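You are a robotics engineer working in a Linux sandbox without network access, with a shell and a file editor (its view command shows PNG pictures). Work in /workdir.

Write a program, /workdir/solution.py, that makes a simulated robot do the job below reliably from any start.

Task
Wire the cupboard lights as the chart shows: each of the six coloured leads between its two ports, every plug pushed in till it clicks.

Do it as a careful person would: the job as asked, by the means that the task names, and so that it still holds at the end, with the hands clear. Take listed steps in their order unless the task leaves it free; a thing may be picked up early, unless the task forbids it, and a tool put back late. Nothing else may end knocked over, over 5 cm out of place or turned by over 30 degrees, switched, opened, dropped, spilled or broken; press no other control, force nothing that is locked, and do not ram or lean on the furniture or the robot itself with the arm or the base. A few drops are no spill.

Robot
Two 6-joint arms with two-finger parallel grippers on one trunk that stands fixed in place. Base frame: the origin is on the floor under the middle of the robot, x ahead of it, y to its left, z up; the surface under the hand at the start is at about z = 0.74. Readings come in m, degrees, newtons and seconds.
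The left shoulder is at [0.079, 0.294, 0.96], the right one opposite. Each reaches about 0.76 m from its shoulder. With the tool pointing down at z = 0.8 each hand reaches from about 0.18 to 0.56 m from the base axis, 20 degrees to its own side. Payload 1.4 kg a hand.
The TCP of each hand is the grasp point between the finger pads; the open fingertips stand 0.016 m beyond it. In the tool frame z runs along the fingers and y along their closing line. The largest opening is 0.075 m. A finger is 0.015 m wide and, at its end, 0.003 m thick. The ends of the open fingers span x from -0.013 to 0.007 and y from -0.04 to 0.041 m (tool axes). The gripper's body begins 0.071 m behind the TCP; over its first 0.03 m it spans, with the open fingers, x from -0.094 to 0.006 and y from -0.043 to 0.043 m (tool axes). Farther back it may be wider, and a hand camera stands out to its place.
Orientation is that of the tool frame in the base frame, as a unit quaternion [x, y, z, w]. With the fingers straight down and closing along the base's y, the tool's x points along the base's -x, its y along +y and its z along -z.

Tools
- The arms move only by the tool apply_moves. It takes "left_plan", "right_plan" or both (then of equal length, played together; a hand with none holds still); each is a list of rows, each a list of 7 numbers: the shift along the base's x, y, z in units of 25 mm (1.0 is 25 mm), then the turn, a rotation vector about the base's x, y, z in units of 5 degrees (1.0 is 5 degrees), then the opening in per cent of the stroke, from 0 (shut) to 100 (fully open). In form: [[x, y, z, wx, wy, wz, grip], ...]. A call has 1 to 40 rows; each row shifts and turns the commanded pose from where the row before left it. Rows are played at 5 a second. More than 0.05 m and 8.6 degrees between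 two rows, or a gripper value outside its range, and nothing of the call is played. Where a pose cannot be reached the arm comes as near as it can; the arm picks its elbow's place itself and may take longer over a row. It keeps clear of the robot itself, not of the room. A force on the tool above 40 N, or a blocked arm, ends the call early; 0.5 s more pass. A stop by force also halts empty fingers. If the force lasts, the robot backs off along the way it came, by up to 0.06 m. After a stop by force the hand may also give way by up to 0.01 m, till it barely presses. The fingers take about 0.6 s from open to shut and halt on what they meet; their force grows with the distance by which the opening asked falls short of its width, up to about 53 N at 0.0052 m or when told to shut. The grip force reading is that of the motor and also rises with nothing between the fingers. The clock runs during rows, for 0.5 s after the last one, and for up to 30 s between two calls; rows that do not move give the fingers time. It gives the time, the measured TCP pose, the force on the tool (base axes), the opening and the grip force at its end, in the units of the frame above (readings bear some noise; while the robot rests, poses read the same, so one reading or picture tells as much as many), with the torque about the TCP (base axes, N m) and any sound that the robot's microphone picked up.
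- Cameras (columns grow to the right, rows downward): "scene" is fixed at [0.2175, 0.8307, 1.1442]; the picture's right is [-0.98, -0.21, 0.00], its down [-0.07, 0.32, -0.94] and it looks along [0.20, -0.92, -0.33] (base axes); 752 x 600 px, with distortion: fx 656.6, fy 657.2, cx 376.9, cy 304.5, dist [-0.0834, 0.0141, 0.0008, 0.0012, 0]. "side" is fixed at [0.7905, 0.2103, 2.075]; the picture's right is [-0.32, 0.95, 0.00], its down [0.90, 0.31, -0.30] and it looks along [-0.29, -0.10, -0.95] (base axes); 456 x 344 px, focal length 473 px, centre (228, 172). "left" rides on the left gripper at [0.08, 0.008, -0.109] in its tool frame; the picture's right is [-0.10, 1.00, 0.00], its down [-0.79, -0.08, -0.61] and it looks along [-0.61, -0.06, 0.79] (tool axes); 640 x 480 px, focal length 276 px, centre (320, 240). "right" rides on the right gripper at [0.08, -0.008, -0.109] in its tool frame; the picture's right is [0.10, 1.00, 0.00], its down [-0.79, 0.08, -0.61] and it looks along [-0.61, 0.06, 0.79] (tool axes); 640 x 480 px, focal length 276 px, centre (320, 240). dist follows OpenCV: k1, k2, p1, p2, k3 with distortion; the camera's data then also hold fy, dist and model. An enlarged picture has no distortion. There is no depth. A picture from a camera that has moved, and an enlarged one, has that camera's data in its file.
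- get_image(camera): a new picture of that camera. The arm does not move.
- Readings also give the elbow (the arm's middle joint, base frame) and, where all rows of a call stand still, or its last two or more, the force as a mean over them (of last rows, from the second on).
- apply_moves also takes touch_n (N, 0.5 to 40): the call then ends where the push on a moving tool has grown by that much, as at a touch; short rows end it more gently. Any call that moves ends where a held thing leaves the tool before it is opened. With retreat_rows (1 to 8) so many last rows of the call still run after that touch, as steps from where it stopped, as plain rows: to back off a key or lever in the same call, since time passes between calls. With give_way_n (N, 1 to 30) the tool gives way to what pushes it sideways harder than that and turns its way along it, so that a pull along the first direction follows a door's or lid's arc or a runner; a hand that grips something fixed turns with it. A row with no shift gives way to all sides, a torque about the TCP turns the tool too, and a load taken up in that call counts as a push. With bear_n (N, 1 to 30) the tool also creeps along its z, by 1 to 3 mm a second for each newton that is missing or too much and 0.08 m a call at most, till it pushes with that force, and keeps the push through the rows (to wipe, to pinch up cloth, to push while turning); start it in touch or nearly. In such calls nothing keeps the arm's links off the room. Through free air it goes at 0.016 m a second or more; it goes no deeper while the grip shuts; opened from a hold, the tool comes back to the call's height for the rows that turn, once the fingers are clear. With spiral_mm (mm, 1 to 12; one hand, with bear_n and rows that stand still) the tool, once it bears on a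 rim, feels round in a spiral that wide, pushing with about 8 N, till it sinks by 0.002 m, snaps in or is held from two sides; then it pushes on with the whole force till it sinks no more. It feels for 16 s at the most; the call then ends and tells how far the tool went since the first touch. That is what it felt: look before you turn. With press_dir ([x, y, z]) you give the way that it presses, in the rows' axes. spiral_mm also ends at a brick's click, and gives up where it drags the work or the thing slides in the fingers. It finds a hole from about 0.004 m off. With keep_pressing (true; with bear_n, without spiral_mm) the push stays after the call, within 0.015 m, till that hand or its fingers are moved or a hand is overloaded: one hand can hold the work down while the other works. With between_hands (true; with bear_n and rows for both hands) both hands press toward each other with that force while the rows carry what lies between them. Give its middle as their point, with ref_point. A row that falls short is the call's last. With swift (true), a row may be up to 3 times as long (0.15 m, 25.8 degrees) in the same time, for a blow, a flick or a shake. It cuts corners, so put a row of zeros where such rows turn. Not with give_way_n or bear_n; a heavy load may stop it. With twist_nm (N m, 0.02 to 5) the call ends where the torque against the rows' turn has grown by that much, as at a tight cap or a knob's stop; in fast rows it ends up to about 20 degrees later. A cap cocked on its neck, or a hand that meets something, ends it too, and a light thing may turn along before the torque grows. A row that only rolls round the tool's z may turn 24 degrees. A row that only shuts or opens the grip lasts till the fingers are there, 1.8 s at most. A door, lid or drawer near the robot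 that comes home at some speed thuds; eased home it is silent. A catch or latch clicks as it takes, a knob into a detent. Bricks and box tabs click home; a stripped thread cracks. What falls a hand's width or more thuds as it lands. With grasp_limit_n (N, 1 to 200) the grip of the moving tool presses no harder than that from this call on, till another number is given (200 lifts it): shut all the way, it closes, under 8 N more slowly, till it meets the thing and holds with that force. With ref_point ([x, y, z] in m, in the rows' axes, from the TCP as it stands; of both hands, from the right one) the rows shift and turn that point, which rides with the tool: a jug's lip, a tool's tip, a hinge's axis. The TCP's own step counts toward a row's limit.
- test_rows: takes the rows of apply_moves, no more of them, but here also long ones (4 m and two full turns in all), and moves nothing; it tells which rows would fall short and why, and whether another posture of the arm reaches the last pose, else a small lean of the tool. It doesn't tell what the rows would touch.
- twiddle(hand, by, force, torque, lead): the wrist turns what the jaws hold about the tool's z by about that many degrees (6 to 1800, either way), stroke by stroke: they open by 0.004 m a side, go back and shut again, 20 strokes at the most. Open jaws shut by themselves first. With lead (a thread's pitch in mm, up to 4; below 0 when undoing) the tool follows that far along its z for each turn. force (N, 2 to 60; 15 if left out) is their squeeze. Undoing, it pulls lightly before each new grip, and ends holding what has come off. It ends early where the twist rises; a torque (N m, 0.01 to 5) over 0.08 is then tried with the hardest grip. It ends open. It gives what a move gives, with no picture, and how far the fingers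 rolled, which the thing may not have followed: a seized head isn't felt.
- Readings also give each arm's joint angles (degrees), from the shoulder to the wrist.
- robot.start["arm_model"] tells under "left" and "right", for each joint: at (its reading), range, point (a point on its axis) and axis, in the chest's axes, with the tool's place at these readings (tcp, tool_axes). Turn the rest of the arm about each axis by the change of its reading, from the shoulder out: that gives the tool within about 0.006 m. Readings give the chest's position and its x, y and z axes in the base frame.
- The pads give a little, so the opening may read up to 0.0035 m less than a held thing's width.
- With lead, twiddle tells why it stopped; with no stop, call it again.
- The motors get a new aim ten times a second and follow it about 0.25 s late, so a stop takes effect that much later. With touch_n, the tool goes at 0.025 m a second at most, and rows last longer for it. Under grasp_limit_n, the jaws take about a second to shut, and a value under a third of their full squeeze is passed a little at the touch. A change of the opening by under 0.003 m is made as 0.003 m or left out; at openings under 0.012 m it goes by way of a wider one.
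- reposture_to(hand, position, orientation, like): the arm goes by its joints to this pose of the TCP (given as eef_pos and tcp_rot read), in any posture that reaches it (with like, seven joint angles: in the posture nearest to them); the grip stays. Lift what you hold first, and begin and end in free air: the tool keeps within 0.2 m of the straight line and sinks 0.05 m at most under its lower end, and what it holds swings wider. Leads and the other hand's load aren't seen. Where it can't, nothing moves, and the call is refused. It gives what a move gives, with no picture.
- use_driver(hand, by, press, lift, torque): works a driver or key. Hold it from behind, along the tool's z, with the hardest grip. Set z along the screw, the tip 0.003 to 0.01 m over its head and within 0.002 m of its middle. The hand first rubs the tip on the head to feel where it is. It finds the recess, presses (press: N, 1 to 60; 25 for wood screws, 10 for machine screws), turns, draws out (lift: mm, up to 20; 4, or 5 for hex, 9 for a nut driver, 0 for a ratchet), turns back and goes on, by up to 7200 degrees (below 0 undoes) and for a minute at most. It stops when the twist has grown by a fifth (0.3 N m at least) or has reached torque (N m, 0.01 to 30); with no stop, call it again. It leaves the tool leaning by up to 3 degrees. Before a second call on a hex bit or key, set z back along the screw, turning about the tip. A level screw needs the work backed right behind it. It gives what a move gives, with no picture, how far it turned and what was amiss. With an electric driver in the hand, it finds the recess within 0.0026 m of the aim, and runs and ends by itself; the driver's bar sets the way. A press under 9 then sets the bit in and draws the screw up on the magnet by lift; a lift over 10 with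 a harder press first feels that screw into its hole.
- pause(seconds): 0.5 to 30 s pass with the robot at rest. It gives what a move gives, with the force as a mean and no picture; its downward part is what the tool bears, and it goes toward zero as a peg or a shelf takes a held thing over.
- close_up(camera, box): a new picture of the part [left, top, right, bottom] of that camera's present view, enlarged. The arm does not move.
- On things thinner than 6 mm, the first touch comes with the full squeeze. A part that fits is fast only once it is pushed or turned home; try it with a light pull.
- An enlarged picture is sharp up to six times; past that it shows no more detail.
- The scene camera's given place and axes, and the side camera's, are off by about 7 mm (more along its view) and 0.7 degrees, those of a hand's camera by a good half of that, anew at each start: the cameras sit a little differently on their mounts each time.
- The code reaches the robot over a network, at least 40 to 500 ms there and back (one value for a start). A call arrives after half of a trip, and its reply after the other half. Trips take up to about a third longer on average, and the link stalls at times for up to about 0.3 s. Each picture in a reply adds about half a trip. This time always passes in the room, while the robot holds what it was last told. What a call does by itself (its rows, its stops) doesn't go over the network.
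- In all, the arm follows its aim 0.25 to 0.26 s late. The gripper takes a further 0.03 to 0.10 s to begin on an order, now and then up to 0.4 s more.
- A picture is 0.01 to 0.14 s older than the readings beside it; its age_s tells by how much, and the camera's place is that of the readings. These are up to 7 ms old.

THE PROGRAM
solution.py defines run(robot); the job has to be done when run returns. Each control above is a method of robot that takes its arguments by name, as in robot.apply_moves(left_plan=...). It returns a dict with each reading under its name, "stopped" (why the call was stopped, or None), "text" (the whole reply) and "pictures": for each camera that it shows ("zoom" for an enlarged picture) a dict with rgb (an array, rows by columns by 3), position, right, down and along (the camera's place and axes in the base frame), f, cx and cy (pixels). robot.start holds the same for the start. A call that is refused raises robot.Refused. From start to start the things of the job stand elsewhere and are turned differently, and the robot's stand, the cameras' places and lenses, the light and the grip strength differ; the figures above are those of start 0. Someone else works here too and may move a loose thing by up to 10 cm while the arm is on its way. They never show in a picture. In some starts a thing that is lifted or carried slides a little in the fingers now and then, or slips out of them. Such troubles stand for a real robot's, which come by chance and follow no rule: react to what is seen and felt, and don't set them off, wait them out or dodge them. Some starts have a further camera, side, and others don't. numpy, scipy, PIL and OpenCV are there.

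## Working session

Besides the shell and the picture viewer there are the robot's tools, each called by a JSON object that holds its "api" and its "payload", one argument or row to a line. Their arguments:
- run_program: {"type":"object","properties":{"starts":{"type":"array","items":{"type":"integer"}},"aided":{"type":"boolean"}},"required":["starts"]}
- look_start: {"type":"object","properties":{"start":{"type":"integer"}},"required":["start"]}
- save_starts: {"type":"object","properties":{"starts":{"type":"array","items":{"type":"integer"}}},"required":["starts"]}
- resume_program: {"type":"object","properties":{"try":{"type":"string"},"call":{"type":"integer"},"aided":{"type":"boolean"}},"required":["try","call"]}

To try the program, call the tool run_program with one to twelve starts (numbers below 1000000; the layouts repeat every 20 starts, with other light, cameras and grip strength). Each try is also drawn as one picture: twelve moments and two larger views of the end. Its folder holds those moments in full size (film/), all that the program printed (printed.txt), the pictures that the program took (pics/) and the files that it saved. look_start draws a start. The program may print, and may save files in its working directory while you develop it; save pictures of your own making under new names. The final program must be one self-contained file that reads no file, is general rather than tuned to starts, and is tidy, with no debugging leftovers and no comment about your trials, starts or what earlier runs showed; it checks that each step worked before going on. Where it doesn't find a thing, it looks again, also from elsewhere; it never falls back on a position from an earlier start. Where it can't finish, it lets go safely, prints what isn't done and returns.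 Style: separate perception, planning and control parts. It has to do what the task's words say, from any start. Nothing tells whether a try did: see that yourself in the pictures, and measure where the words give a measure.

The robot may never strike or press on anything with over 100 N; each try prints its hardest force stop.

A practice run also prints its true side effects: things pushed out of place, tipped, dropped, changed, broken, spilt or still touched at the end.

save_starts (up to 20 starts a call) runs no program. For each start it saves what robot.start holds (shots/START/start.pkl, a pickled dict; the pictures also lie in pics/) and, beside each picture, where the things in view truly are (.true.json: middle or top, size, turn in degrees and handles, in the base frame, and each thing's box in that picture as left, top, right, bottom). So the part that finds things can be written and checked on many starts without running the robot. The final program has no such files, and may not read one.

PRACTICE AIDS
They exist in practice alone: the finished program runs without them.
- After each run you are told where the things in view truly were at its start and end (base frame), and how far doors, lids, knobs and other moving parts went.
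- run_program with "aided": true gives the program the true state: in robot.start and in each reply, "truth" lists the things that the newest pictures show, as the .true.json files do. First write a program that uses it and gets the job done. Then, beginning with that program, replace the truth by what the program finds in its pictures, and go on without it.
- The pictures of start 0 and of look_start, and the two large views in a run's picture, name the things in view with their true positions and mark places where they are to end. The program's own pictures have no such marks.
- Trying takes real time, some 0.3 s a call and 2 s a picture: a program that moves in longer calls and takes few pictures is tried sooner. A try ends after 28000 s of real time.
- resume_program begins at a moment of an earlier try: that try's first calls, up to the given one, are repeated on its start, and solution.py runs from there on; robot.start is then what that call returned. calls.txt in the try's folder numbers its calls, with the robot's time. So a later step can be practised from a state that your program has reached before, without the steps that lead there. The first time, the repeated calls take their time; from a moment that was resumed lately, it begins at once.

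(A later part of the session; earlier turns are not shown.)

```bash
cd /workdir && cat src/00_head.py src/50_plan.py src/70_job.py
```

```text
"""Wire the cupboard lights: plug each of six leads into the two ports that the chart gives.

All work is done in the *board frame*: origin on the table under the first port, x into
the devices, y to the left along their fronts, z up. Each arm is calibrated against the
row of ports, so that its hand camera and fingertips are known in that frame.

Parts: the kit and the hand, geometry, perception, calibration, planning, control, the job.
"""
import functools
import itertools
import re
from dataclasses import dataclass

import cv2
import numpy as np
from scipy import ndimage
from scipy.spatial import ConvexHull
from scipy.spatial.transform import Rotation

# --------------------------------------------------------------------------------------
# The kit and the hand (metres, degrees)
# --------------------------------------------------------------------------------------
PORT_NAMES = ("SENSOR OUT", "DRIVER OUT", "DIMMER SENSOR", "DIMMER IN", "DIMMER OUT",
              "SPLITTER IN", "SPLITTER A", "SPLITTER B", "SPLITTER C",
              "SPOT A", "SPOT B", "SPOT C")
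PORT_HEIGHT = 0.0355
PORTS = np.array([[0.0, -0.001 * s, PORT_HEIGHT]
                  for s in (0, 80, 160, 200, 240, 305, 349, 385, 421, 493, 561, 629)])
CHART = {"black": (0, 2), "red": (1, 3), "blue": (4, 5),
         "green": (6, 9), "yellow": (7, 10), "purple": (8, 11)}
LEAD_OF_PORT = {port: colour for colour, ports in CHART.items() for port in ports}
HOLE_RADIUS = [0.002 if LEAD_OF_PORT[port] == "black" else 0.003 for port in range(len(PORTS))]
COLLAR_RADIUS = 0.0052
BASE_PLATE_X, BASE_PLATE_HEIGHT, DEVICE_HEIGHT, CHART_X = -0.013, 0.013, 0.065, 0.06
TABLE_Z, STAND_X, STAND_Z = 0.74, 0.15, 0.89      # base frame; the robot's own stand ends at this x and z
BOARD_GUESS = (0.52, 0.29, TABLE_Z)     # a board before the robot, in the base frame; where the search begins

STROKE = 0.075
FINGER_APEX = np.array([0.0045, 0.0017, 0.016])   # tool frame; y counts outward from the pad
PAD_TIP, FINGER_HEEL = np.array([0.002, 0.0, 0.016]), np.array([0.007, 0.0, 0.016])
FINGER_HULL = np.array([[0.005, 0.0, 0.016], [0.005, 0.003, 0.016], [0.0, 0.0, 0.016], [0.0, 0.003, 0.016],
                        [0.006, 0.0, -0.065], [0.006, 0.026, -0.06], [-0.06, 0.0, -0.065], [-0.06, 0.02, -0.065]])
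HAND_BODY_HULL = np.array(list(itertools.product((0.006, -0.094), (-0.075, 0.075), (-0.065, -0.1))))
CAMERA_HULL = np.array([[x, y, z] for x, z in ((0.097, -0.096), (0.111, -0.114), (0.063, -0.122), (0.077, -0.14))
                        for y in (-0.032, 0.032)])

BODY_LENGTH, BODY_WIDTH, BODY_ROUNDING = 0.028, 0.0127, 0.0023
SLEEVE_LENGTH, SLEEVE_RADII = 0.010, (0.0043, 0.0028)
CORD_LENGTH, CORD_RADIUS = 0.36, 0.0018
PIN_LENGTH = {colour: 0.014 if colour == "black" else 0.010 for colour in CHART}
PIN_RADIUS = {colour: 0.00175 if colour == "black" else 0.00275 for colour in CHART}
# log(red / green) and log(blue / green) of each lead, less those of the table top
CHROMA = {"red": (0.96, 0.19), "blue": (-0.6, 0.87), "green": (-0.8, -0.26),
          "purple": (0.36, 1.0), "yellow": (0.05, -0.93), "black": (-0.14, 0.3)}
# the least rating for a match to count as a plug, from afar and in a close look
FAR_RATING, CLOSE_RATING = {colour: 0.33 if colour == "black" else 0.46 for colour in CHART}, 0.47


# --------------------------------------------------------------------------------------
# Planning: poses and the order of work
# --------------------------------------------------------------------------------------
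GRASP_PITCH = 35.0      # the fingers' front edges then stand upright, clear of the devices


def at_height(pose, height):
    return pose.shifted([0, 0, height - pose.p[2]])


def count_near(places, point, radius):
    return sum(np.linalg.norm((place - point)[:2]) < radius for place in places)


def pinch_pose(point, yaw=0.0, pitch=GRASP_PITCH):
    """The tool's pose with the fingertips on either side of a point, and down to its height."""
    axes = tool_axes(yaw, pitch)
    return Pose(axes, point - np.r_[axes[:2] @ PAD_TIP, axes[2] @ FINGER_HEEL])


def plug_grasp(along=-0.009):
    """The tool's pose in the frame of a plug that it holds for pushing in."""
    return pinch_pose(np.array([along, 0, -BODY_WIDTH / 2]))


def held_in(tool, plug):
    """How a plug sits in the tool's frame once the fingers have shut on it: centred and square."""
    held, across = tool.inverse() @ plug, np.array([0.0, 1.0, 0.0])
    ahead = unit(held.R[:, 0] * [1, 0, 1])
    return Pose(np.c_[ahead, across, np.cross(ahead, across)], held.p * [1, 0, 1])


def overview_pose(x, y):
    """The tool's pose from which its camera sees the table from this point onward."""
    return Pose(tool_axes(0, 0), np.array([x + 0.095, y, 0.16]))


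def viewpoint(plugs):
    """The point from which onward to see these plugs between the open fingers."""
    places = np.array([plug.p for plug in plugs])
    return np.clip(places[:, 0].min() - 0.11, -0.33, -0.2), places[:, 1].mean()


def spiral(radius, pitch=0.0015):
    """Offsets in the plane of the devices' fronts, winding out from the middle and back in."""
    turns = np.arange(1, 8 * (round(radius / pitch) + 1) + 1) / 8
    radii = np.minimum(pitch * turns, radius * (turns[-1] - turns))
    return radii[:, None] * np.c_[0 * turns, np.cos(2 * np.pi * turns), np.sin(2 * np.pi * turns)]


def loop_of(colour):
    """Points of the loop in which a lead will lie once both its plugs are in."""
    left, right = (PORTS[port, 1] for port in CHART[colour])
    depth = 0.215 - 0.28 * (left - right)
    angles = np.linspace(0, np.pi, 120)
    across, along = np.sign(np.cos(angles)) * np.abs(np.cos(angles)) ** 0.7, np.sin(angles) ** 0.7
    return np.c_[-depth * along, (left + right) / 2 + (left - right) / 2 * across]


def cover(colour, plug):
    """How much a lead's finished loop would be in the way of a loose plug. It is worst near
    the board, where the cord hangs in the air and the fingers have little room."""
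    near = ramp(plug.p[0], -0.13, -0.06)
    distance = np.linalg.norm(loop_of(colour) - plug.p[:2], axis=1).min()
    return (1 + 2 * near) * np.exp(-(distance / (0.022 + 0.006 * near)) ** 2)


def next_lead(lying, seated, setbacks):
    """The lead to go on with: one that is half done, else the first of the order in which
    the finished loops cover the fewest plugs that still lie about. A lead that gives much
    trouble waits for the others."""
    todo = [colour for colour, ports in CHART.items() if not seated.issuperset(ports)]
    if not todo:
        return None
    fewest = min(setbacks[colour] // 6 for colour in todo)
    fresh = [colour for colour in todo if setbacks[colour] // 6 == fewest]
    for colour in fresh:
        if seated.intersection(CHART[colour]):
            return colour
    covering = {(a, b): sum(cover(a, plug) for plug in lying[b]) for a, b in itertools.permutations(todo, 2)}
    orders = [order for order in itertools.permutations(todo) if order[0] in fresh]
    return min(orders, key=lambda order: sum(covering[pair] for pair in itertools.combinations(order, 2)))[0]


def plug_choices(plugs, seated):
    """A (plug, port) for each loose plug. It is best to begin with the plug whose way leads
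    off from the other one, which else is dragged along."""
    if not plugs:
        return []
    ports = [port for port in CHART[plugs[0].colour] if port not in seated]
    if len(plugs) == 1:
        return [(plugs[0], min(ports, key=lambda port: abs(PORTS[port, 1] - plugs[0].pose.p[1])))]
    left, right = sorted(plugs, key=lambda plug: -plug.pose.p[1])
    choices = [(left, ports[0]), (right, ports[1])]
    return choices if left.pose.p[1] + right.pose.p[1] < PORTS[ports, 1].sum() else choices[::-1]


# --------------------------------------------------------------------------------------
# Planning: where to take hold
# --------------------------------------------------------------------------------------
def grid(xs, ys, zs):
    return np.stack(np.meshgrid(xs, ys, zs), -1).reshape(-1, 3)


ROW_SPAN = np.arange(-0.70, 0.07, 0.004)
BOARD_POINTS = np.vstack([grid(BASE_PLATE_X, ROW_SPAN, np.linspace(0.002, BASE_PLATE_HEIGHT, 3)),
                          grid(0.0, ROW_SPAN, np.linspace(BASE_PLATE_HEIGHT, DEVICE_HEIGHT, 5)),
                          grid(CHART_X, ROW_SPAN[::5], np.arange(0.08, 0.2, 0.02))])
STAND_POINTS = grid(STAND_X, np.arange(-0.5, 0.5, 0.02), np.arange(TABLE_Z, STAND_Z + 0.01, 0.015))     # base frame
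PLUG_SURFACE = np.vstack([circle(x, 0.008 if abs(x) < BODY_LENGTH / 2 + 0.001 else 0.0035, 12)
                          for x in np.linspace(-0.024, 0.024, 25)])
PLUG_SURFACE[:, 1:] = np.clip(PLUG_SURFACE[:, 1:], -BODY_WIDTH / 2, BODY_WIDTH / 2)
SEATED_SURFACE = np.vstack([PLUG_SURFACE, grid(np.arange(-0.044, -0.024, 0.002), [-0.002, 0.002], 0.0)])
ABOVE_PLUG = ConvexHull(grid([-0.03, 0.026], [-0.006, 0.006], [0.012, 0.08])).equations
AROUND_PLUG = ConvexHull(PLUG_SURFACE).equations


@functools.lru_cache
def hand_planes(opening):
    """The bounding planes of each part of the hand, in the tool frame."""
    fingers = [(FINGER_HULL + [0, opening / 2, 0]) * [1, side, 1] for side in (-1, 1)]
    return [ConvexHull(part).equations for part in (*fingers, HAND_BODY_HULL, CAMERA_HULL)]


def clearance(points, pose, *hulls):
    """How far these points keep from convex hulls at a pose, at the least."""
    local = pose.inverse()(points)
    local = local[np.linalg.norm(local, axis=1) < 0.19]
    return min((local @ planes[:, :3].T + planes[:, 3]).max(1).min(initial=1.0) for planes in hulls)


@dataclass
class Pinch:
    """A way to take hold of a lead: the tool's pose in the frame of its plug, and the opening."""
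    pose: Pose
    opening: float
    cost: float = 0.0
    lifts: bool = True      # else the plug is only dragged
    part: str = "body"


class LoosePlug:
    """A plug on the table and what is near it: solid things as points, and the cords as a map."""
    DRAG_COST = 1.3
    WIDTH = {"body": BODY_WIDTH, "sleeve": 0.008, "cord": 2 * CORD_RADIUS}
    MOST_TURN = {"body": 180, "sleeve": 90, "cord": 30}     # of the plug, when it is held by this part

    def __init__(self, table, colour, pose, others, seated, board, cord=None):
        """Given a cord, the plug is not in sight, but only thought to be at that cord's end."""
        self.table, self.colour, self.pose, self.in_sight = table, colour, pose, cord is None
        self.cord = table.cord(colour, pose, 0.16) if self.in_sight else cord
        own = table.near(pose, self.cord)
        self.clutter = np.maximum(table.clutter(colour, own), np.float32(0.3) * ~table.seen)
        self.hanging = table.clutter(colour, own, {LEAD_OF_PORT[port] for port in seated})
        self.fixed = np.vstack([BOARD_POINTS, board.inverse()(STAND_POINTS)]
                               + [seated_plug(port)(SEATED_SURFACE) for port in seated])
        self.others = np.reshape([other(PLUG_SURFACE) for other in others], (-1, 3))
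        self.anchors = [seated_plug(port)([SLEEVE_END, 0, 0]) for port in CHART[colour] if port in seated]

    def cords_at(self, points):
        return self.table.at(self.clutter, self.table.flat(points))

    def hanging_over(self, points):
        """How much shows of the cords of seated plugs, which may hang in the air above these points."""
        column = np.vstack([points * [1, 1, 0] + [0, 0, height] for height in np.arange(0.012, PORT_HEIGHT, 0.004)])
        return self.table.at(self.hanging, self.table.flat(column)).max()

    def hindrance(self, tool, opening, width, above=0.0):
        """The cost of what is in the way of fingers that come down and shut on something this
        wide. Loose things make it a last resort; fixed ones bar it."""
        way = [tool.shifted([0, 0, height]) for height in np.arange(0, 0.045, 0.011)]
        room, spare = (min(clearance(points, pose, *hand_planes(opening)) for pose in way)
                       for points in (self.fixed, self.others))
        across = np.arange(width / 2 + 0.002, opening / 2 + 0.0035, 0.001)
        swept = tool(grid(np.linspace(-0.003, 0.006, 5), np.r_[-across, across], PAD_TIP[2]))
        cords = self.cords_at(np.c_[swept[:, :2], np.full(len(swept), CORD_RADIUS)]).max()
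        over_cords = tool(FINGER_HEEL)[2] > 2 * CORD_RADIUS
        worst = max(ramp(room, 0.006, 0.001), 2 * ramp(spare, 0.005, -0.003), (0.9 if over_cords else 2.0) * cords,
                    2 * self.hanging_over(swept), above)
        return np.inf if room < 0.001 else worst + 2.0 * (worst >= 1)

    def grasps(self):
        """The ways to lift the plug so that it can be pushed in."""
        plug = self.pose
        if not self.in_sight or clearance(self.fixed, plug, ABOVE_PLUG) < 0.001:
            return
        for along, opening in itertools.product((-0.009, -0.006, -0.011), (0.026, 0.021)):
            top = plug(grid(along + np.linspace(-0.01, 0.004, 8), np.linspace(-0.005, 0.005, 6), BODY_WIDTH / 2))
            hindrance = self.hindrance(plug @ plug_grasp(along), opening, BODY_WIDTH, 2 * self.cords_at(top).max())
            yield Pinch(plug_grasp(along), opening, hindrance + 30 * (abs(along + 0.009) + 0.026 - opening))

    def holds(self):
        """The ways to take hold of the plug or its cord so as to drag it."""
        plug, cord = self.pose, self.cord
        places = []     # the part, the fingertips' place, yaw and cost
        if self.in_sight:
            for along, tips in itertools.product((-0.008, 0.0, 0.008), (0.0, 0.005)):
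                places.append(("body", plug([along, 0, tips - BODY_WIDTH / 2]), plug.yaw, 20 * tips))
            places.append(("sleeve", plug([SLEEVE_END + 0.005, 0, -BODY_WIDTH / 2]), plug.yaw, 0.2))
        for index in range(2 if self.in_sight else 6, min(len(cord) - 1, 30), 2):
            x, y = cord[index - 1] - cord[index + 1]
            places.append(("cord", np.r_[cord[index], -0.0005], np.degrees(np.arctan2(y, x)), 0.4 + 0.03 * index))
        for (part, point, yaw, cost), pitch, flip in itertools.product(places, (35, 18, 0), (0, 180)):
            if abs(wrapped(yaw + flip)) <= 105:
                tool, opening = pinch_pose(point, yaw + flip, pitch), self.WIDTH[part] + 0.011
                hindrance = self.hindrance(tool, opening, self.WIDTH[part], 0.9 * self.cords_at(point[None])[0])
                extra = self.DRAG_COST + hindrance + (GRASP_PITCH + flip - pitch) / 500
                yield Pinch(plug.inverse() @ tool, opening, cost + extra, False, part)

    def free_spots(self, port, shunned):
        """Other places for the plug, where it can well be taken, the best first."""
        rated, plug = [], self.pose
        around = grid(np.arange(-0.02, 0.021, 0.004), np.arange(-0.02, 0.021, 0.004), -0.004)
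        for x, aside, yaw in itertools.product(np.arange(-0.15, -0.07, 0.015), np.arange(-0.09, 0.091, 0.015),
                                               range(-60, 61, 20)):
            spot = lying_plug(x, plug.p[1] + aside, yaw)
            sleeve, way = spot([SLEEVE_END, 0, 0]), np.linalg.norm(spot.p - plug.p)
            taut = any(np.linalg.norm(sleeve - anchor) > 0.68 * CORD_LENGTH for anchor in self.anchors)
            if way > 0.025 and not taut and PORTS[-1, 1] - 0.02 < spot.p[1] < 0.02:
                cords, crossed = self.cords_at(spot(around)), self.cords_at(np.linspace(plug.p, spot.p, 40)[10:])
                crowded = 5 * cords.mean() + 0.5 * cords.max() + 0.25 * crossed.max()
                far = 2 * way + 3 * abs(x + 0.11) + 2 * abs(spot.p[1] - PORTS[port, 1]) + abs(yaw) / 300
                rated.append((crowded + far + 0.3 * count_near(shunned, spot.p, 0.02), spot))
        return [spot for _, spot in sorted(rated, key=lambda item: item[0])]

    def drag_path(self, pinch, spot):
        """The tool's way that slides the plug to a spot and then turns it, or None if it is barred."""
        plug, most_turn = self.pose, self.MOST_TURN[pinch.part]
        angle = np.clip(wrapped(spot.yaw - plug.yaw), -most_turn, most_turn)
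        start = wrapped((plug @ pinch.pose).yaw + 180)
        angle = np.clip(start + angle, -80, 80) - start
        slid = [plug.shifted(share * (spot.p - plug.p)) for share in np.linspace(0.2, 1, 5)]
        turned = [lying_plug(*spot.p[:2], plug.yaw + share * angle) for share in np.linspace(0.25, 1, 4)]
        least = min(0.002, clearance(self.fixed, plug, AROUND_PLUG))
        for pose in slid + turned:
            if (clearance(self.fixed, pose @ pinch.pose, *hand_planes(pinch.opening)) < 0.002
                    or clearance(self.fixed, pose, AROUND_PLUG) < least):
                return None
        return [pose @ pinch.pose for pose in slid[-1:] + turned[1::2]]


def options(plugs, seated, tried):
    """Each way to go on with a lead's loose plugs, as (plug, port, pinch), the best first.
    Holds near those already tried go down the list."""
    rated = []
    for rank, (plug, port) in enumerate(plug_choices(plugs, seated)):
        for pinch in itertools.chain(plug.grasps(), plug.holds()):
            repeats = count_near(tried, (plug.pose @ pinch.pose)(PAD_TIP), 0.009)
            rated.append((pinch.cost + 0.5 * rank + 0.8 * repeats, plug, port, pinch))
    return [option for cost, *option in sorted(rated, key=lambda item: item[0]) if cost < np.inf]


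# --------------------------------------------------------------------------------------
# The job
# --------------------------------------------------------------------------------------
class Job:
    MOST_SETBACKS = 36      # for each lead

    def __init__(self, robot):
        self.hands = [Hand(robot, side) for side in ("left", "right")]
        self.seated = set()         # ports in which a plug has clicked
        self.doubtful = set()       # ports in which a plug may stick without having clicked
        self.lying = {colour: [] for colour in CHART}
        self.setbacks = dict.fromkeys(CHART, 0)
        self.tried = []             # where the fingers have taken hold without getting a plug in
        self.phantoms = {colour: [] for colour in CHART}        # where a close look has shown no plug

    @property
    def board(self):
        """The board frame in the base frame, as the arm that is calibrated first finds it."""
        return self.hands[1].arm.calibration.board

    def use(self, hand):
        for other in self.hands:
            if other is not hand:
                other.park()
        return hand

    def hand_at(self, y):
        return self.hands[int(self.board([-0.1, y, 0])[1] < 0)]

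    def hand_for(self, *poses):
        """The hand that reaches these poses of the tool best, or None."""
        strain, index = min((hand.strain(*poses), index) for index, hand in enumerate(self.hands))
        return self.hands[index] if strain < np.inf else None

    def open_ports(self, colour):
        return [port for port in CHART[colour] if port not in self.seated]

    def note_seated(self, port):
        self.seated.add(port)
        self.doubtful.discard(port)

    def look_over(self, x, y, hand=None):
        """Look down on the table, and note the plugs that seem to lie there."""
        table = self.use(hand or self.hand_at(y)).overview(x, y, self.seated | self.doubtful)
        middle = table.view.pose.p[1]
        for colour in CHART:
            matches = table.plugs(colour) if self.open_ports(colour) else []
            rated = [(rating - 0.15 * count_near(self.phantoms[colour], pose.p, 0.015), pose)
                     for rating, pose in matches
                     if abs(pose.p[1] - middle) < 0.25 and self.board(pose.p)[0] > STAND_X + 0.05]
            found = [pose for rating, pose in sorted(rated, key=lambda match: -match[0]) if rating > FAR_RATING[colour]]
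            unseen = [pose for pose in self.lying[colour]
                      if abs(pose.p[1] - middle) > 0.25 or table.at(np.float32(table.seen), pose.p[None])[0] < 0.5]
            self.lying[colour] = (found + unseen)[:len(self.open_ports(colour))]
        return table

    def loose_plug(self, table, colour, pose, cord=None):
        others = [other for poses in self.lying.values() for other in poses if np.linalg.norm(other.p - pose.p) > 0.009]
        return LoosePlug(table, colour, pose, others, self.seated | self.doubtful, self.board, cord)

    def look_closely(self, hand, colour):
        """Those of a lead's seeming plugs that a close look bears out."""
        looks = []
        for guess in self.lying[colour]:
            table = hand.close_map(guess.p, 2.0, self.seated | self.doubtful)
            fit = table.plug_near(colour, guess)
            if fit is None:
                self.phantoms[colour].append(guess.p)
            elif not count_near([other.p for other, _ in looks], fit.pose.p, 0.009):
                looks.append((table.facing(colour, fit.pose), table))
        self.lying[colour] = [pose for pose, _ in looks]
        return [self.loose_plug(table, colour, pose) for pose, table in looks]

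    def search(self, colour):
        """Find a lead's loose plugs, from several places if need be, and last from above them."""
        before_ports = [seated_plug(port).shifted([-0.1, 0, 0]) for port in self.open_ports(colour)]
        x, y = viewpoint(self.lying[colour] or before_ports)
        y += (0.0, 0.03, -0.03)[self.setbacks[colour] % 3]      # after a setback, look from another side
        for place in ((x, y), (-0.3, y + 0.12), (-0.3, y - 0.12), (-0.18, y + 0.06), (-0.18, y - 0.06),
                      (-0.27, ROW_MIDDLE + 0.25), (-0.27, ROW_MIDDLE), (-0.27, ROW_MIDDLE - 0.25), (-0.27, y)):
            self.lying[colour] = []
            self.look_over(*place)
            better = viewpoint(self.lying[colour]) if self.lying[colour] else place
            if abs(better[1] - place[1]) > 0.05 or better[0] < place[0] - 0.05:
                self.look_over(*(place := better))
            if plugs := self.look_closely(self.hand_at(place[1]), colour):
                return plugs
        self.phantoms[colour].clear()
        return []

    def follow_cord(self, colour):
        """Follow the cord from a lead's seated plug to where it gets lost: the other plug is there."""
        for port, aside in itertools.product(self.seated.intersection(CHART[colour]), (0.0, -0.04, 0.04)):
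            table = self.look_over(-0.26, PORTS[port, 1] + aside)
            cord = table.cord(colour, seated_plug(port), 1.05 * CORD_LENGTH)[::-1]     # raised, it looks longer
            if len(cord) > 24:
                x, y = cord[0] - cord[3]
                sleeve = lying_plug(*cord[0], np.degrees(np.arctan2(y, x)))
                return [self.loose_plug(table, colour, Pose(sleeve.R, sleeve([-SLEEVE_END, 0, 0])), cord[:-16])]
        return []

    def work_on(self, colour):
        """Bring one more plug of a lead into its port, or nearer to that."""
        for port in self.doubtful.intersection(CHART[colour]):
            return self.plug_anew(colour, port)
        findings = (find(colour) for find in (self.search, self.follow_cord))
        for plug, port, pinch in (option for plugs in findings for option in options(plugs, self.seated, self.tried)):
            start = plug.pose @ pinch.pose
            if pinch.lifts:
                if hand := self.hand_for(start, seated_plug(port) @ pinch.pose):
                    return self.connect(self.use(hand), plug, pinch, port)
            elif self.hand_for(start):
                for spot in plug.free_spots(port, self.tried)[:60:3]:
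                    path = plug.drag_path(pinch, spot)
                    if path and (hand := self.hand_for(start, *path)):
                        self.lying[colour] = [spot]
                        return self.drag(self.use(hand), plug, pinch, path)
        raise Setback(f"no {colour} plug is found that can be taken or dragged")

    def drag(self, hand, plug, pinch, path):
        """Slide a plug that cannot be taken where it lies to a better place."""
        colour, start = plug.colour, plug.pose @ pinch.pose
        self.setbacks[colour] += 1
        self.tried.append(start(PAD_TIP))
        try:
            table = hand.hover(start, start(PAD_TIP), self.seated)
            if pinch.part == "cord":
                start = table.centred_on_cord(colour, start)
            elif pose := table.posture(colour, plug.pose):
                start = lying_plug(*pose.p[:2], pose.yaw) @ pinch.pose
            hand.drag(colour, start, pinch.opening, path)
        finally:
            hand.let_go()

    def connect(self, hand, plug, pinch, port):
        """Take a plug off the table and plug it in; else put it back."""
        colour, start = plug.colour, plug.pose @ pinch.pose
        self.tried.append(start(PAD_TIP))
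        pose = hand.hover(start, plug.pose.p, self.seated).posture(colour, plug.pose)
        if pose is None:
            raise Setback(f"the {colour} plug does not show where it was")
        if plug.hindrance(pose @ pinch.pose, pinch.opening, BODY_WIDTH) + hand.strain(pose @ pinch.pose) == np.inf:
            raise Setback(f"the {colour} plug cannot be taken as it lies")
        try:
            self.insert(hand, colour, port, hand.take_plug(colour, pose, pinch), pose @ pinch.pose)
            self.tried.pop()
            self.lying[colour] = [other for other in self.lying[colour] if other is not plug.pose]
        finally:
            hand.let_go()

    def insert(self, hand, colour, port, held, put_back):
        try:
            hand.plug_in(colour, port, held, self.seated | self.doubtful)
            self.note_seated(port)
        except Setback:
            self.doubtful.add(port)
            if hand.arm.gap > 0.002 and (hand.arm.tool @ held)(pin_tip(colour))[0] < -0.003:
                hand.lay_down(put_back)
            raise

    def plug_anew(self, colour, port):
        """Take a new hold of a plug that sticks in its port without having clicked, and push it
        home; if need be, pull it out first."""
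        self.doubtful.discard(port)
        plug, pinch = seated_plug(port).shifted([-0.004, 0, 0]), Pinch(plug_grasp(), 0.026)
        hand = self.hand_for(plug @ pinch.pose)
        if hand is None or port in self.use(hand).inspect([port])[0]:
            return
        try:
            hand.travel((plug @ pinch.pose).shifted([0, 0, 0.05]))
            held = hand.take_plug(colour, plug, pinch)
            self.doubtful.add(port)
            pin = Pin(hand.arm, colour, port, held)
            if pin.push_home():
                return self.note_seated(port)
            pin.withdraw()
            self.doubtful.discard(port)
            self.insert(hand, colour, port, held, lying_plug(-0.09, PORTS[port, 1], 0) @ pinch.pose)
        finally:
            hand.let_go()

    def check(self, ports):
        """Look at these ports once more: a plug may have been pulled out, fully or in part."""
        empty, short = self.use(self.hand_at(PORTS[ports, 1].mean())).inspect(ports)
        self.doubtful |= short & self.seated
        self.seated -= empty | short

    def wire(self):
        while colour := next_lead(self.lying, self.seated, self.setbacks):
            if self.setbacks[colour] >= self.MOST_SETBACKS:
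                return
            if not attempt(self.work_on, colour):
                self.setbacks[colour] += 1

    def prepare(self, hand):
        """Calibrate a hand, and look over its half of the table."""
        self.use(hand).calibrate()
        for aside in (0.07, 0.21, 0.35):
            attempt(self.look_over, -0.27, ROW_MIDDLE + hand.arm.sign * aside, hand)

    def run(self):
        left, right = self.hands
        self.prepare(right)
        left.arm.calibration.expect_board(right.arm.calibration)
        self.prepare(left)
        for _ in range(3):
            self.wire()
            wired = set(self.seated)
            for first in range(0, len(PORTS), 3):
                attempt(self.check, [first, first + 1, first + 2])
            if self.seated == wired:
                break

    def finish(self):
        for hand in self.hands:
            if not any(attempt(hand.park) for _ in range(2)):
                print(f"Not done: the {hand.arm.side} hand is not parked.")
        for colour in CHART:
            for port in self.open_ports(colour):
                print(f"Not done: the {colour} lead is not plugged into {PORT_NAMES[port]}.")
        if len(self.seated) == len(PORTS):
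            print("All twelve plugs have clicked into their ports.")


def run(robot):
    job = Job(robot)
    attempt(job.run)
    job.finish()
```

```bash
cd /workdir && cat src/60_control.py src/65_skills.py
```

```text
# --------------------------------------------------------------------------------------
# Control: one arm
# --------------------------------------------------------------------------------------
def camera_pose(picture):
    axes = np.array([picture["right"], picture["down"], picture["along"]], float).T
    return Pose(turn(rotvec_of(axes)), np.array(picture["position"], float))


class Setback(Exception):
    """A step did not work out."""


def attempt(step, *arguments):
    """Take a step, and tell whether it has worked."""
    try:
        step(*arguments)
        return True
    except Setback as setback:
        print(f"Setback: {setback}.")
        return False


class Arm:
    """One arm, moved and seen in the board frame.

    Each joint is a spring with friction between its aim and its reading. The aims are kept
    track of, so that they can lead the joints by their friction and by the load to be borne.
    """
    STIFFNESS = np.array([80.0, 80.0, 80.0, 13.5, 13.5, 13.5])       # N m per radian
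    STICTION = np.radians([0.17, 0.75, 0.5, 0.45, 0.3, 0.3])
    SHAKE = np.radians([0.5, 1.3, 1.2, -1.0, 0.7, 0.7])
    FADING = (1.15, -1.1, -1.05, 1.0, 0.95, -0.9, -0.85, 0.8, 0.75, -0.7, -0.65, 0.55, 0.5, -0.4, 0.0)
    MOST_LAG = 0.016        # of the tool behind its aim, in free air
    MOST_PULL = 20.0        # newtons on a cord

    def __init__(self, robot, side):
        self.robot, self.side = robot, side
        self.sign = 1 if side == "left" else -1
        self.chain = Chain(robot.start, side)
        seat = self.chain.tool.inverse() @ camera_pose(robot.start["pictures"][side])
        self.calibration = Calibration(self.chain, seat)
        self.aim = self.chain.home.copy()
        self.aim_known = True
        self.friction, self.sag = self.STICTION.copy(), np.zeros(6)
        self.opening = STROKE
        self.clicked = False
        self._take(robot.start)

    def _take(self, reply):
        axes = Rotation.from_quat(reply[self.side + "_tcp_rot"]).as_matrix()
        angles = np.radians(reply[self.side + "_joint angles"])[Chain.JOINTS]
        self.q = self.chain.inverse(Pose(axes, np.array(reply[self.side + "_eef_pos"])), angles)
        self.gap = reply[self.side + "_finger_gap"]
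        self._listen(reply)

    def _listen(self, reply):
        """A plug snaps as it goes home, and pops as it comes out."""
        heard = " ".join(line for line in reply["text"].splitlines() if line.startswith("heard"))
        for sound in re.findall("snap|click|pop", heard):
            self.clicked = sound != "pop"

    @property
    def tool(self):
        return self.calibration.tool(self.q)

    def joints_for(self, tool):
        """The joint readings for a pose of the tool, or None if it is out of reach."""
        target = self.calibration.target(tool)
        offset = target.p - self.chain.points[0]
        bearing = np.arctan2(offset[1], offset[0])
        q = self.chain.inverse(target, np.r_[bearing, np.radians([30, 115, 0, 90]), bearing])
        return q - self.calibration.state[Calibration.OFFSETS] if self.chain.reaches(target, q) else None

    def look(self, at=None, zoom=1.0):
        """A picture from the hand's camera, enlarged around a point if one is given."""
        if at is None:
            reply = self.robot.get_image(camera=self.side)
        else:
            whole = self.view_of(self.robot.start["pictures"][self.side])
            half = whole.centre / zoom
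            middle = np.clip(whole.project(at), half, 2 * whole.centre - half)
            box = [int(round(v)) for v in (*(middle - half), *(middle + half))]
            reply = self.robot.close_up(camera=self.side, box=box)
        self._listen(reply)
        picture = reply["pictures"][self.side if at is None else "zoom"]
        self.q = self.chain.inverse(camera_pose(picture) @ self.calibration.given_seat.inverse(), self.q)
        return self.view_of(picture)

    def view_of(self, picture):
        centre = np.array([picture["cx"], picture["cy"]], float)
        return View(np.ascontiguousarray(picture["rgb"]), picture["f"], centre, self.q, self.calibration.camera(self.q))

    def play(self, aims, wary=False):
        """Send the joints' aims, a row for each, or several where the step is long. A wary move
        is slow, and ends if the hand is held back."""
        steps = [self.aim]
        for q in aims:
            twist = self.chain.forward(steps[-1])[0].twist_to(self.chain.forward(q)[0])
            steps += list(np.linspace(steps[-1], q, steps_for(twist, 0.04) + 1)[1:])
        grip = float(np.clip(100 * self.opening / STROKE, 0, 100))
        limits = {"touch_n": self.MOST_PULL} if wary else {}
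        for first in range(0, len(steps) - 1, 40):
            poses = [self.chain.forward(q)[0] for q in steps[first:first + 41]]
            twists = [a.twist_to(b) for a, b in zip(poses, poses[1:])]
            rows = [[*map(float, t[:3] / 0.025), *map(float, np.degrees(t[3:]) / 5), grip] for t in twists]
            try:
                reply = self.robot.apply_moves(**{self.side + "_plan": rows}, **limits)
            except self.robot.Refused as refusal:
                raise Setback(f"a move is refused: {refusal}") from refusal
            self._take(reply)
            if reply["stopped"]:
                self.aim, self.aim_known = self.q.copy(), False
                raise Setback(reply["stopped"])
            self.aim = steps[first + len(rows)]

    def move(self, *goals, step=0.035, settle=False, wary=False):
        """Go along straight lines through the goals. Settling shakes the joints ever less,
        which ends their sticking."""
        aims, start = [self.aim], self.calibration.tool(self.aim)
        for goal in goals:
            twist = start.twist_to(goal)
            for share in np.linspace(0, 1, steps_for(twist, step) + 1)[1:]:
                aims.append(self.calibration.joints(start.nudged(share * twist), aims[-1]))
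            start = goal
        if settle:
            aims += [aims[-1] + share * self.SHAKE for share in self.FADING]
        self.play(aims[1:] + aims[-1:], wary)

    def steer(self, goals, forces=np.zeros(3), at=np.zeros(3)):
        """Take small, exact steps through the goals, with a force for each at a point of the tool.
        Returns which way each joint was to go last, and by how much it has fallen short."""
        aims, last = [], self.q
        for goal, force in zip(goals, np.broadcast_to(forces, (len(goals), 3))):
            q = self.calibration.joints(goal, last)
            way = np.clip((q - last) / np.radians(0.1), -1, 1)
            torques = self.calibration.jacobian(q).T @ np.r_[force, np.cross(goal.R @ at, force)]
            aims.append(q + self.sag + way * self.friction + torques / self.STIFFNESS)
            last = q
        self.play([(self.aim + aims[0]) / 2] + aims + aims[-1:])
        return way, last - self.q

    def approach(self, goals, at=np.zeros(3)):
        """Steer through free air, learning the joints' friction and sag. Returns how far a point
        of the tool is off."""
        way, short = self.steer(goals, at=at)
        short = 0.35 * np.clip(short, -self.STICTION, self.STICTION) * (np.abs(way) == 1)
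        self.sag = np.clip(self.sag + short, -2 * self.STICTION, 2 * self.STICTION)
        self.friction = np.clip(self.friction + way * short, 0.3 * self.STICTION, 2.5 * self.STICTION)
        return self.tool(at) - goals[-1](at)

    def grip(self, opening):
        self.opening = opening
        self.play([self.aim] * 2)

    def regain_aim(self):
        """After a stop, or rows that fell short, the aim is known only roughly: in free air, set it anew."""
        pose = self.chain.forward(self.aim)[0]
        if self.aim_known and np.linalg.norm(self.chain.forward(self.q)[0].p - pose.p) < self.MOST_LAG:
            return
        try:
            self._take(self.robot.reposture_to(
                hand=self.side, position=pose.p.tolist(), orientation=Rotation.from_matrix(pose.R).as_quat().tolist(),
                like=np.insert(np.degrees(self.aim), 2, 0.0).tolist()))
            self.aim_known = True
        except self.robot.Refused:
            self.aim, self.aim_known = self.q.copy(), False


# --------------------------------------------------------------------------------------
# Control: what a hand does
# --------------------------------------------------------------------------------------
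TRAVEL_HEIGHT, CARRY_HEIGHT = 0.10, 0.07
ROW_MIDDLE = PORTS[[0, -1], 1].mean()
BEFORE_PORT = np.array([-0.017, 0.0, -0.007])       # with the pin's tip here, the camera sees the port
HOLDING = (BODY_WIDTH - 0.0022, BODY_WIDTH + 0.0008)    # the gap reads within this on a plug's body


class Hand:
    """The steps of the job, as one hand takes them. Each raises Setback if it fails."""
    # x, y from the row's middle toward the arm's own side, z, yaw toward that side, pitch
    SURVEY = ((-0.17, 0.10, 0.13, 0, 40), (-0.14, 0.10, 0.13, 0, 45), (-0.13, -0.02, 0.13, -10, 45),
              (-0.08, 0.05, 0.10, 15, 40), (-0.07, 0.22, 0.09, 0, 30), (-0.09, 0.15, 0.16, -20, 15),
              (-0.17, 0.20, 0.11, -10, 30), (-0.06, 0.30, 0.05, 0, 35), (-0.06, 0.14, 0.05, 0, 35),
              (-0.06, 0.0, 0.05, 0, 35))

    def __init__(self, robot, side):
        self.arm = Arm(robot, side)
        self.table = None
        self.parked = False

    def strain(self, *poses):
        """How awkward it is for the arm to come down to these poses; infinite if one is out of reach."""
        worst = 0.0
        for pose in (*poses, *(at_height(pose, TRAVEL_HEIGHT) for pose in poses)):
            q = self.arm.joints_for(pose)
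            if q is None or q[2] < np.radians(35):
                return np.inf
            worst = max(worst, abs(q[0]) + 2 * max(0.0, np.radians(70) - q[2]))
        return worst

    def within_reach(self, pose):
        """The pose itself, or else one on the way from it to the middle of the arm's range."""
        easy = self.arm.calibration.board.inverse()([0.36, 0.25 * self.arm.sign, 0.0])
        for share in np.linspace(0, 1, 21):
            nearer = pose.shifted(share * (easy - pose.p) * [1, 1, 0])
            q = self.arm.joints_for(nearer)
            if q is not None and q[2] > np.radians(35):
                return nearer
        raise Setback("a pose is out of reach")

    def travel(self, goal, height=TRAVEL_HEIGHT, step=0.035, wary=False):
        """Go up, across above the leads, and down."""
        arm, self.parked = self.arm, False
        arm.calibration.play[:] = 0
        start = arm.calibration.tool(arm.aim)
        up = [at_height(start, height)] if start.p[2] < height - 0.005 else []
        over = [at_height(goal, height)] if goal.p[2] < height else []
        arm.move(*up, *over, goal, step=step, wary=wary)
        arm.regain_aim()

    def park(self):
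        if not self.parked:
            rest = Pose(tool_axes(0, 0), np.array([0.30, 0.42 * self.arm.sign, TABLE_Z + 0.26]))
            self.travel(self.arm.calibration.board.inverse() @ rest)
            self.parked = True

    def calibrate(self):
        """Look at the row of ports from several sides, then at the hand's own fingertips."""
        arm, calibration = self.arm, self.arm.calibration
        backgrounds = [arm.robot.start["pictures"][arm.side]["rgb"]]
        for aside, (x, y, z, yaw, pitch) in itertools.product((0.0, -0.08, 0.08), self.SURVEY):
            if len(calibration.sightings) < 2:      # the board's place is still unsure
                x, z = min(x, -0.13), max(z, 0.13)
            place = np.array([x, ROW_MIDDLE + arm.sign * y + aside, z])
            if not attempt(lambda: self.travel(self.within_reach(Pose(tool_axes(arm.sign * yaw, pitch), place)))):
                continue
            view = arm.look()
            backgrounds.append(view.rgb)
            ports = track_ports(view, range(len(PORTS)), 0.012) if calibration.sightings else {}
            if len(ports) < 4 and len(calibration.sightings) < 3:
                ports = identify_ports(view)
            if len(ports) >= 2:
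                calibration.add(view, ports)
                self.note_table(view)
            if len(calibration.sightings) >= len(self.SURVEY) and self.table is not None:
                apexes = finger_apexes(view, arm.tool, arm.gap, backgrounds)
                if apexes is not None:
                    calibration.shift_seat(seat_shift(view, arm.tool, arm.gap, apexes))
                    return
        raise Setback(f"the {arm.side} hand could not be calibrated against the ports")

    def note_table(self, view):
        colour = table_colour(view, hand_mask(view, self.arm.tool, self.arm.gap, 0.003))
        self.table = self.table if colour is None else colour

    def map_of(self, view, seated):
        hidden = hand_mask(view, self.arm.tool, self.arm.gap, 0.003)
        hidden |= plug_mask(view, [seated_plug(port) for port in seated], 0.003 * view.f / 0.3)
        return TableMap(view, hidden, self.table)

    def overview(self, x, y, seated):
        self.arm.opening = STROKE
        self.travel(self.within_reach(overview_pose(x, y)))
        view = self.arm.look()
        self.note_table(view)
        return self.map_of(view, seated)

    def inspect(self, ports):
        """Of these neighbouring ports, those that show empty and those whose plug is short of home."""
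        middle = PORTS[ports[len(ports) // 2]]
        self.arm.opening = STROKE
        self.travel(self.within_reach(Pose(tool_axes(0, 25), middle + [-0.05, 0, 0.075])))
        view = self.arm.look(middle, 1.5)
        empty, shares = set(track_ports(view, ports, 0.005)), colour_shares(view.rgb, self.table)
        return empty, {port for port in set(ports) - empty if stands_out(view, shares[LEAD_OF_PORT[port]], port)}

    def close_map(self, point, zoom, seated):
        return self.map_of(self.arm.look(point, zoom), seated)

    def hover(self, tool, point, seated):
        """Go to just above a pose, and look at a point from there."""
        self.arm.opening = 0.034
        self.travel(tool.shifted([0, 0, 0.05]))
        return self.close_map(point, 2.5, seated)

    def take_hold(self, tool, opening):
        """Come down to a pose and shut the fingers."""
        arm = self.arm

        def above(*heights):
            return [tool.shifted([0, 0, height]) for height in heights]

        arm.opening = opening
        arm.move(*above(0.045, 0.03), step=0.01)
        if np.linalg.norm(arm.approach(above(0.026, 0.022))) > 0.0015:
            arm.approach(above(0.018))
        arm.steer(above(0.014, 0.01, 0.006, 0.003))
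        arm.steer([tool])
        if np.linalg.norm(arm.tool.p - tool.p) > 0.0015:
            arm.steer([tool])
        if arm.tool.p[2] > tool.p[2] + 0.003:       # a raised cord yields to a light push
            arm.steer([tool], np.array([0.0, 0.0, -2.5]))
        if arm.tool.p[2] > tool.p[2] + 0.005:
            raise Setback("the fingers have met something on the way down")
        arm.grip(0.0)
        arm.clicked = False

    def take_plug(self, colour, plug, pinch):
        """Shut the fingers on a plug's body. Returns the plug's pose in the tool's frame."""
        self.take_hold(plug @ pinch.pose, pinch.opening)
        self.check_hold(colour)
        return held_in(self.arm.tool, plug)

    def check_hold(self, colour):
        if not HOLDING[0] < self.arm.gap < HOLDING[1]:
            raise Setback(f"the fingers do not hold the {colour} plug by its body")

    def drag(self, colour, start, opening, path):
        """Slide a part of a lead over the table, beneath whatever lies across it."""
        self.take_hold(start, opening)
        if self.arm.gap < 0.0003:
            raise Setback(f"the fingers have missed the {colour} lead")
        self.arm.steer([start.shifted([0, 0, 0.003])])
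        self.arm.move(*[tool.shifted([0, 0, 0.004]) for tool in path], step=0.01, wary=True)

    def lay_down(self, tool):
        """Put what the fingers hold back on the table, with the tool at this pose."""
        self.travel(tool.shifted([0, 0, 0.025]), CARRY_HEIGHT, step=0.02)
        self.arm.steer([tool.shifted([0, 0, height]) for height in (0.018, 0.012, 0.007, 0.003, 0.002)])

    def let_go(self):
        """Open the fingers a little and draw them up and back."""
        arm = self.arm
        arm.grip(min(arm.opening if arm.opening > 0 else arm.gap + 0.011, STROKE))
        tool = arm.tool
        if tool.p[2] < TRAVEL_HEIGHT - 0.03:
            clear = at_height(tool.shifted([-0.015, 0, 0]), TRAVEL_HEIGHT)
            arm.move(tool.shifted([-0.003, 0, 0.03]), clear, step=0.015)

    def sight(self, colour, port, held, seated):
        """In front of a port, see where the empty ports are and how the plug sits in the fingers."""
        arm = self.arm
        self.check_hold(colour)
        view = arm.look(PORTS[port] - [0.015, 0, 0], 2.0)
        ports = track_ports(view, set(range(len(PORTS))) - seated, 0.005)
        if ports:
            arm.calibration.add(view, ports)
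        sits = plug_in_hand(view, colour_shares(view.rgb, self.table)[colour], arm.tool, arm.gap, held)
        if sits and abs(held.twist_to(sits)[4]) > np.radians(9):
            raise Setback(f"the {colour} plug has turned in the fingers")
        return sits or held

    def plug_in(self, colour, port, held, seated):
        """Carry a plug to its port and push it in till it clicks."""
        arm = self.arm
        before = plug_at(port, colour, BEFORE_PORT) @ held.inverse()
        if np.linalg.norm(arm.tool.p - before.p) > 0.02:
            self.travel(before.shifted([-0.03, 0, 0.015]), CARRY_HEIGHT, step=0.02, wary=True)
        for radius in (0.004, 0.005, 0.006):
            arm.move(before, step=0.01, settle=True)
            if np.linalg.norm(arm.tool.p - before.p) > 0.013:
                raise Setback(f"something holds the {colour} lead back")
            pin = Pin(arm, colour, port, self.sight(colour, port, held, seated))
            if pin.push_home(pin.feel_for_hole(radius)):
                return
            pin.withdraw()
        raise Setback(f"the {colour} plug does not go into {PORT_NAMES[port]}")


class Pin:
    """The pin of a held plug, steered by the offset of its tip from a port's mouth."""
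    INWARD = np.array([1.0, 0.0, -0.1])
    WIGGLE = np.radians(2.2)
    PUSHES = (12, 16, 20, 24, 28, 30)       # newtons

    def __init__(self, arm, colour, port, held):
        self.arm, self.port, self.held = arm, port, held
        self.colour, self.point = colour, held(pin_tip(colour))

    @property
    def tip(self):
        return self.arm.tool(self.point) - PORTS[self.port]

    def poses(self, tips, leans=np.zeros(3)):
        return [plug_at(self.port, self.colour, tip, lean) @ self.held.inverse()
                for tip, lean in zip(tips, np.broadcast_to(leans, (len(tips), 3)))]

    def press(self, push, around=np.zeros((2, 3))):
        """Push lightly along the port's axis, at these offsets from it."""
        self.arm.steer(self.poses(around + self.tip * [1, 0, 0]), push * self.INWARD, self.point)

    def shove(self, push):
        """Build up a push, or a pull, wiggle the plug under it, and ease off again."""
        shares = np.r_[0.3, 0.6, 0.8, np.ones(8), 0.7, 0.4, 0.15, 0.0]
        leans = self.WIGGLE * np.vstack([np.zeros((4, 3)), circle(0.0, 1.0, 6), np.zeros((5, 3))])
        self.arm.steer(self.poses([self.tip * [1, 0, 0]] * len(shares), leans),
                       push * shares[:, None] * self.INWARD, self.point)

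    def feel_for_hole(self, radius):
        """Touch the port with the pin and feel round. Returns how far in the tip is once it has
        surely left the rim."""
        arm = self.arm
        arm.approach(self.poses([[-0.014, 0, -0.002], [-0.011, 0, 0]]), self.point)
        for x in (-0.008, -0.005, -0.003):
            if np.abs(arm.approach(self.poses([[x, 0, 0]]), self.point)[1:]).max() < 0.001 and x > -0.006:
                break
        arm.steer(self.poses([[-0.001, 0, 0], [0.001, 0, 0], [0.003, 0, 0]]), at=self.point)
        self.press(2.0)
        touch = self.tip[0]
        self.press(3.0, spiral(radius))
        return min(0.0015, touch + 0.004)

    def push_home(self, inside=-np.inf):
        """Push ever harder, unless the tip stays short of this depth. Tells whether it has clicked."""
        for push in self.PUSHES:
            try:
                self.shove(push)
            except Setback:
                if not self.arm.clicked:
                    raise
            if self.arm.clicked or (push >= 16 and self.tip[0] < inside):
                break
        return self.arm.clicked

    def withdraw(self):
        """Pull the pin out of the port, as gently as will do."""
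        for pull in (0, 3, 6, 10, 14, 18, 23):
            if pull < 8:
                self.arm.steer(self.poses([[-0.009, 0, 0]] * 2), -pull * self.INWARD, self.point)
            else:
                self.shove(-pull)
            if self.tip[0] < -0.004:
                return
        raise Setback(f"the {self.colour} plug sticks in {PORT_NAMES[self.port]}")
```

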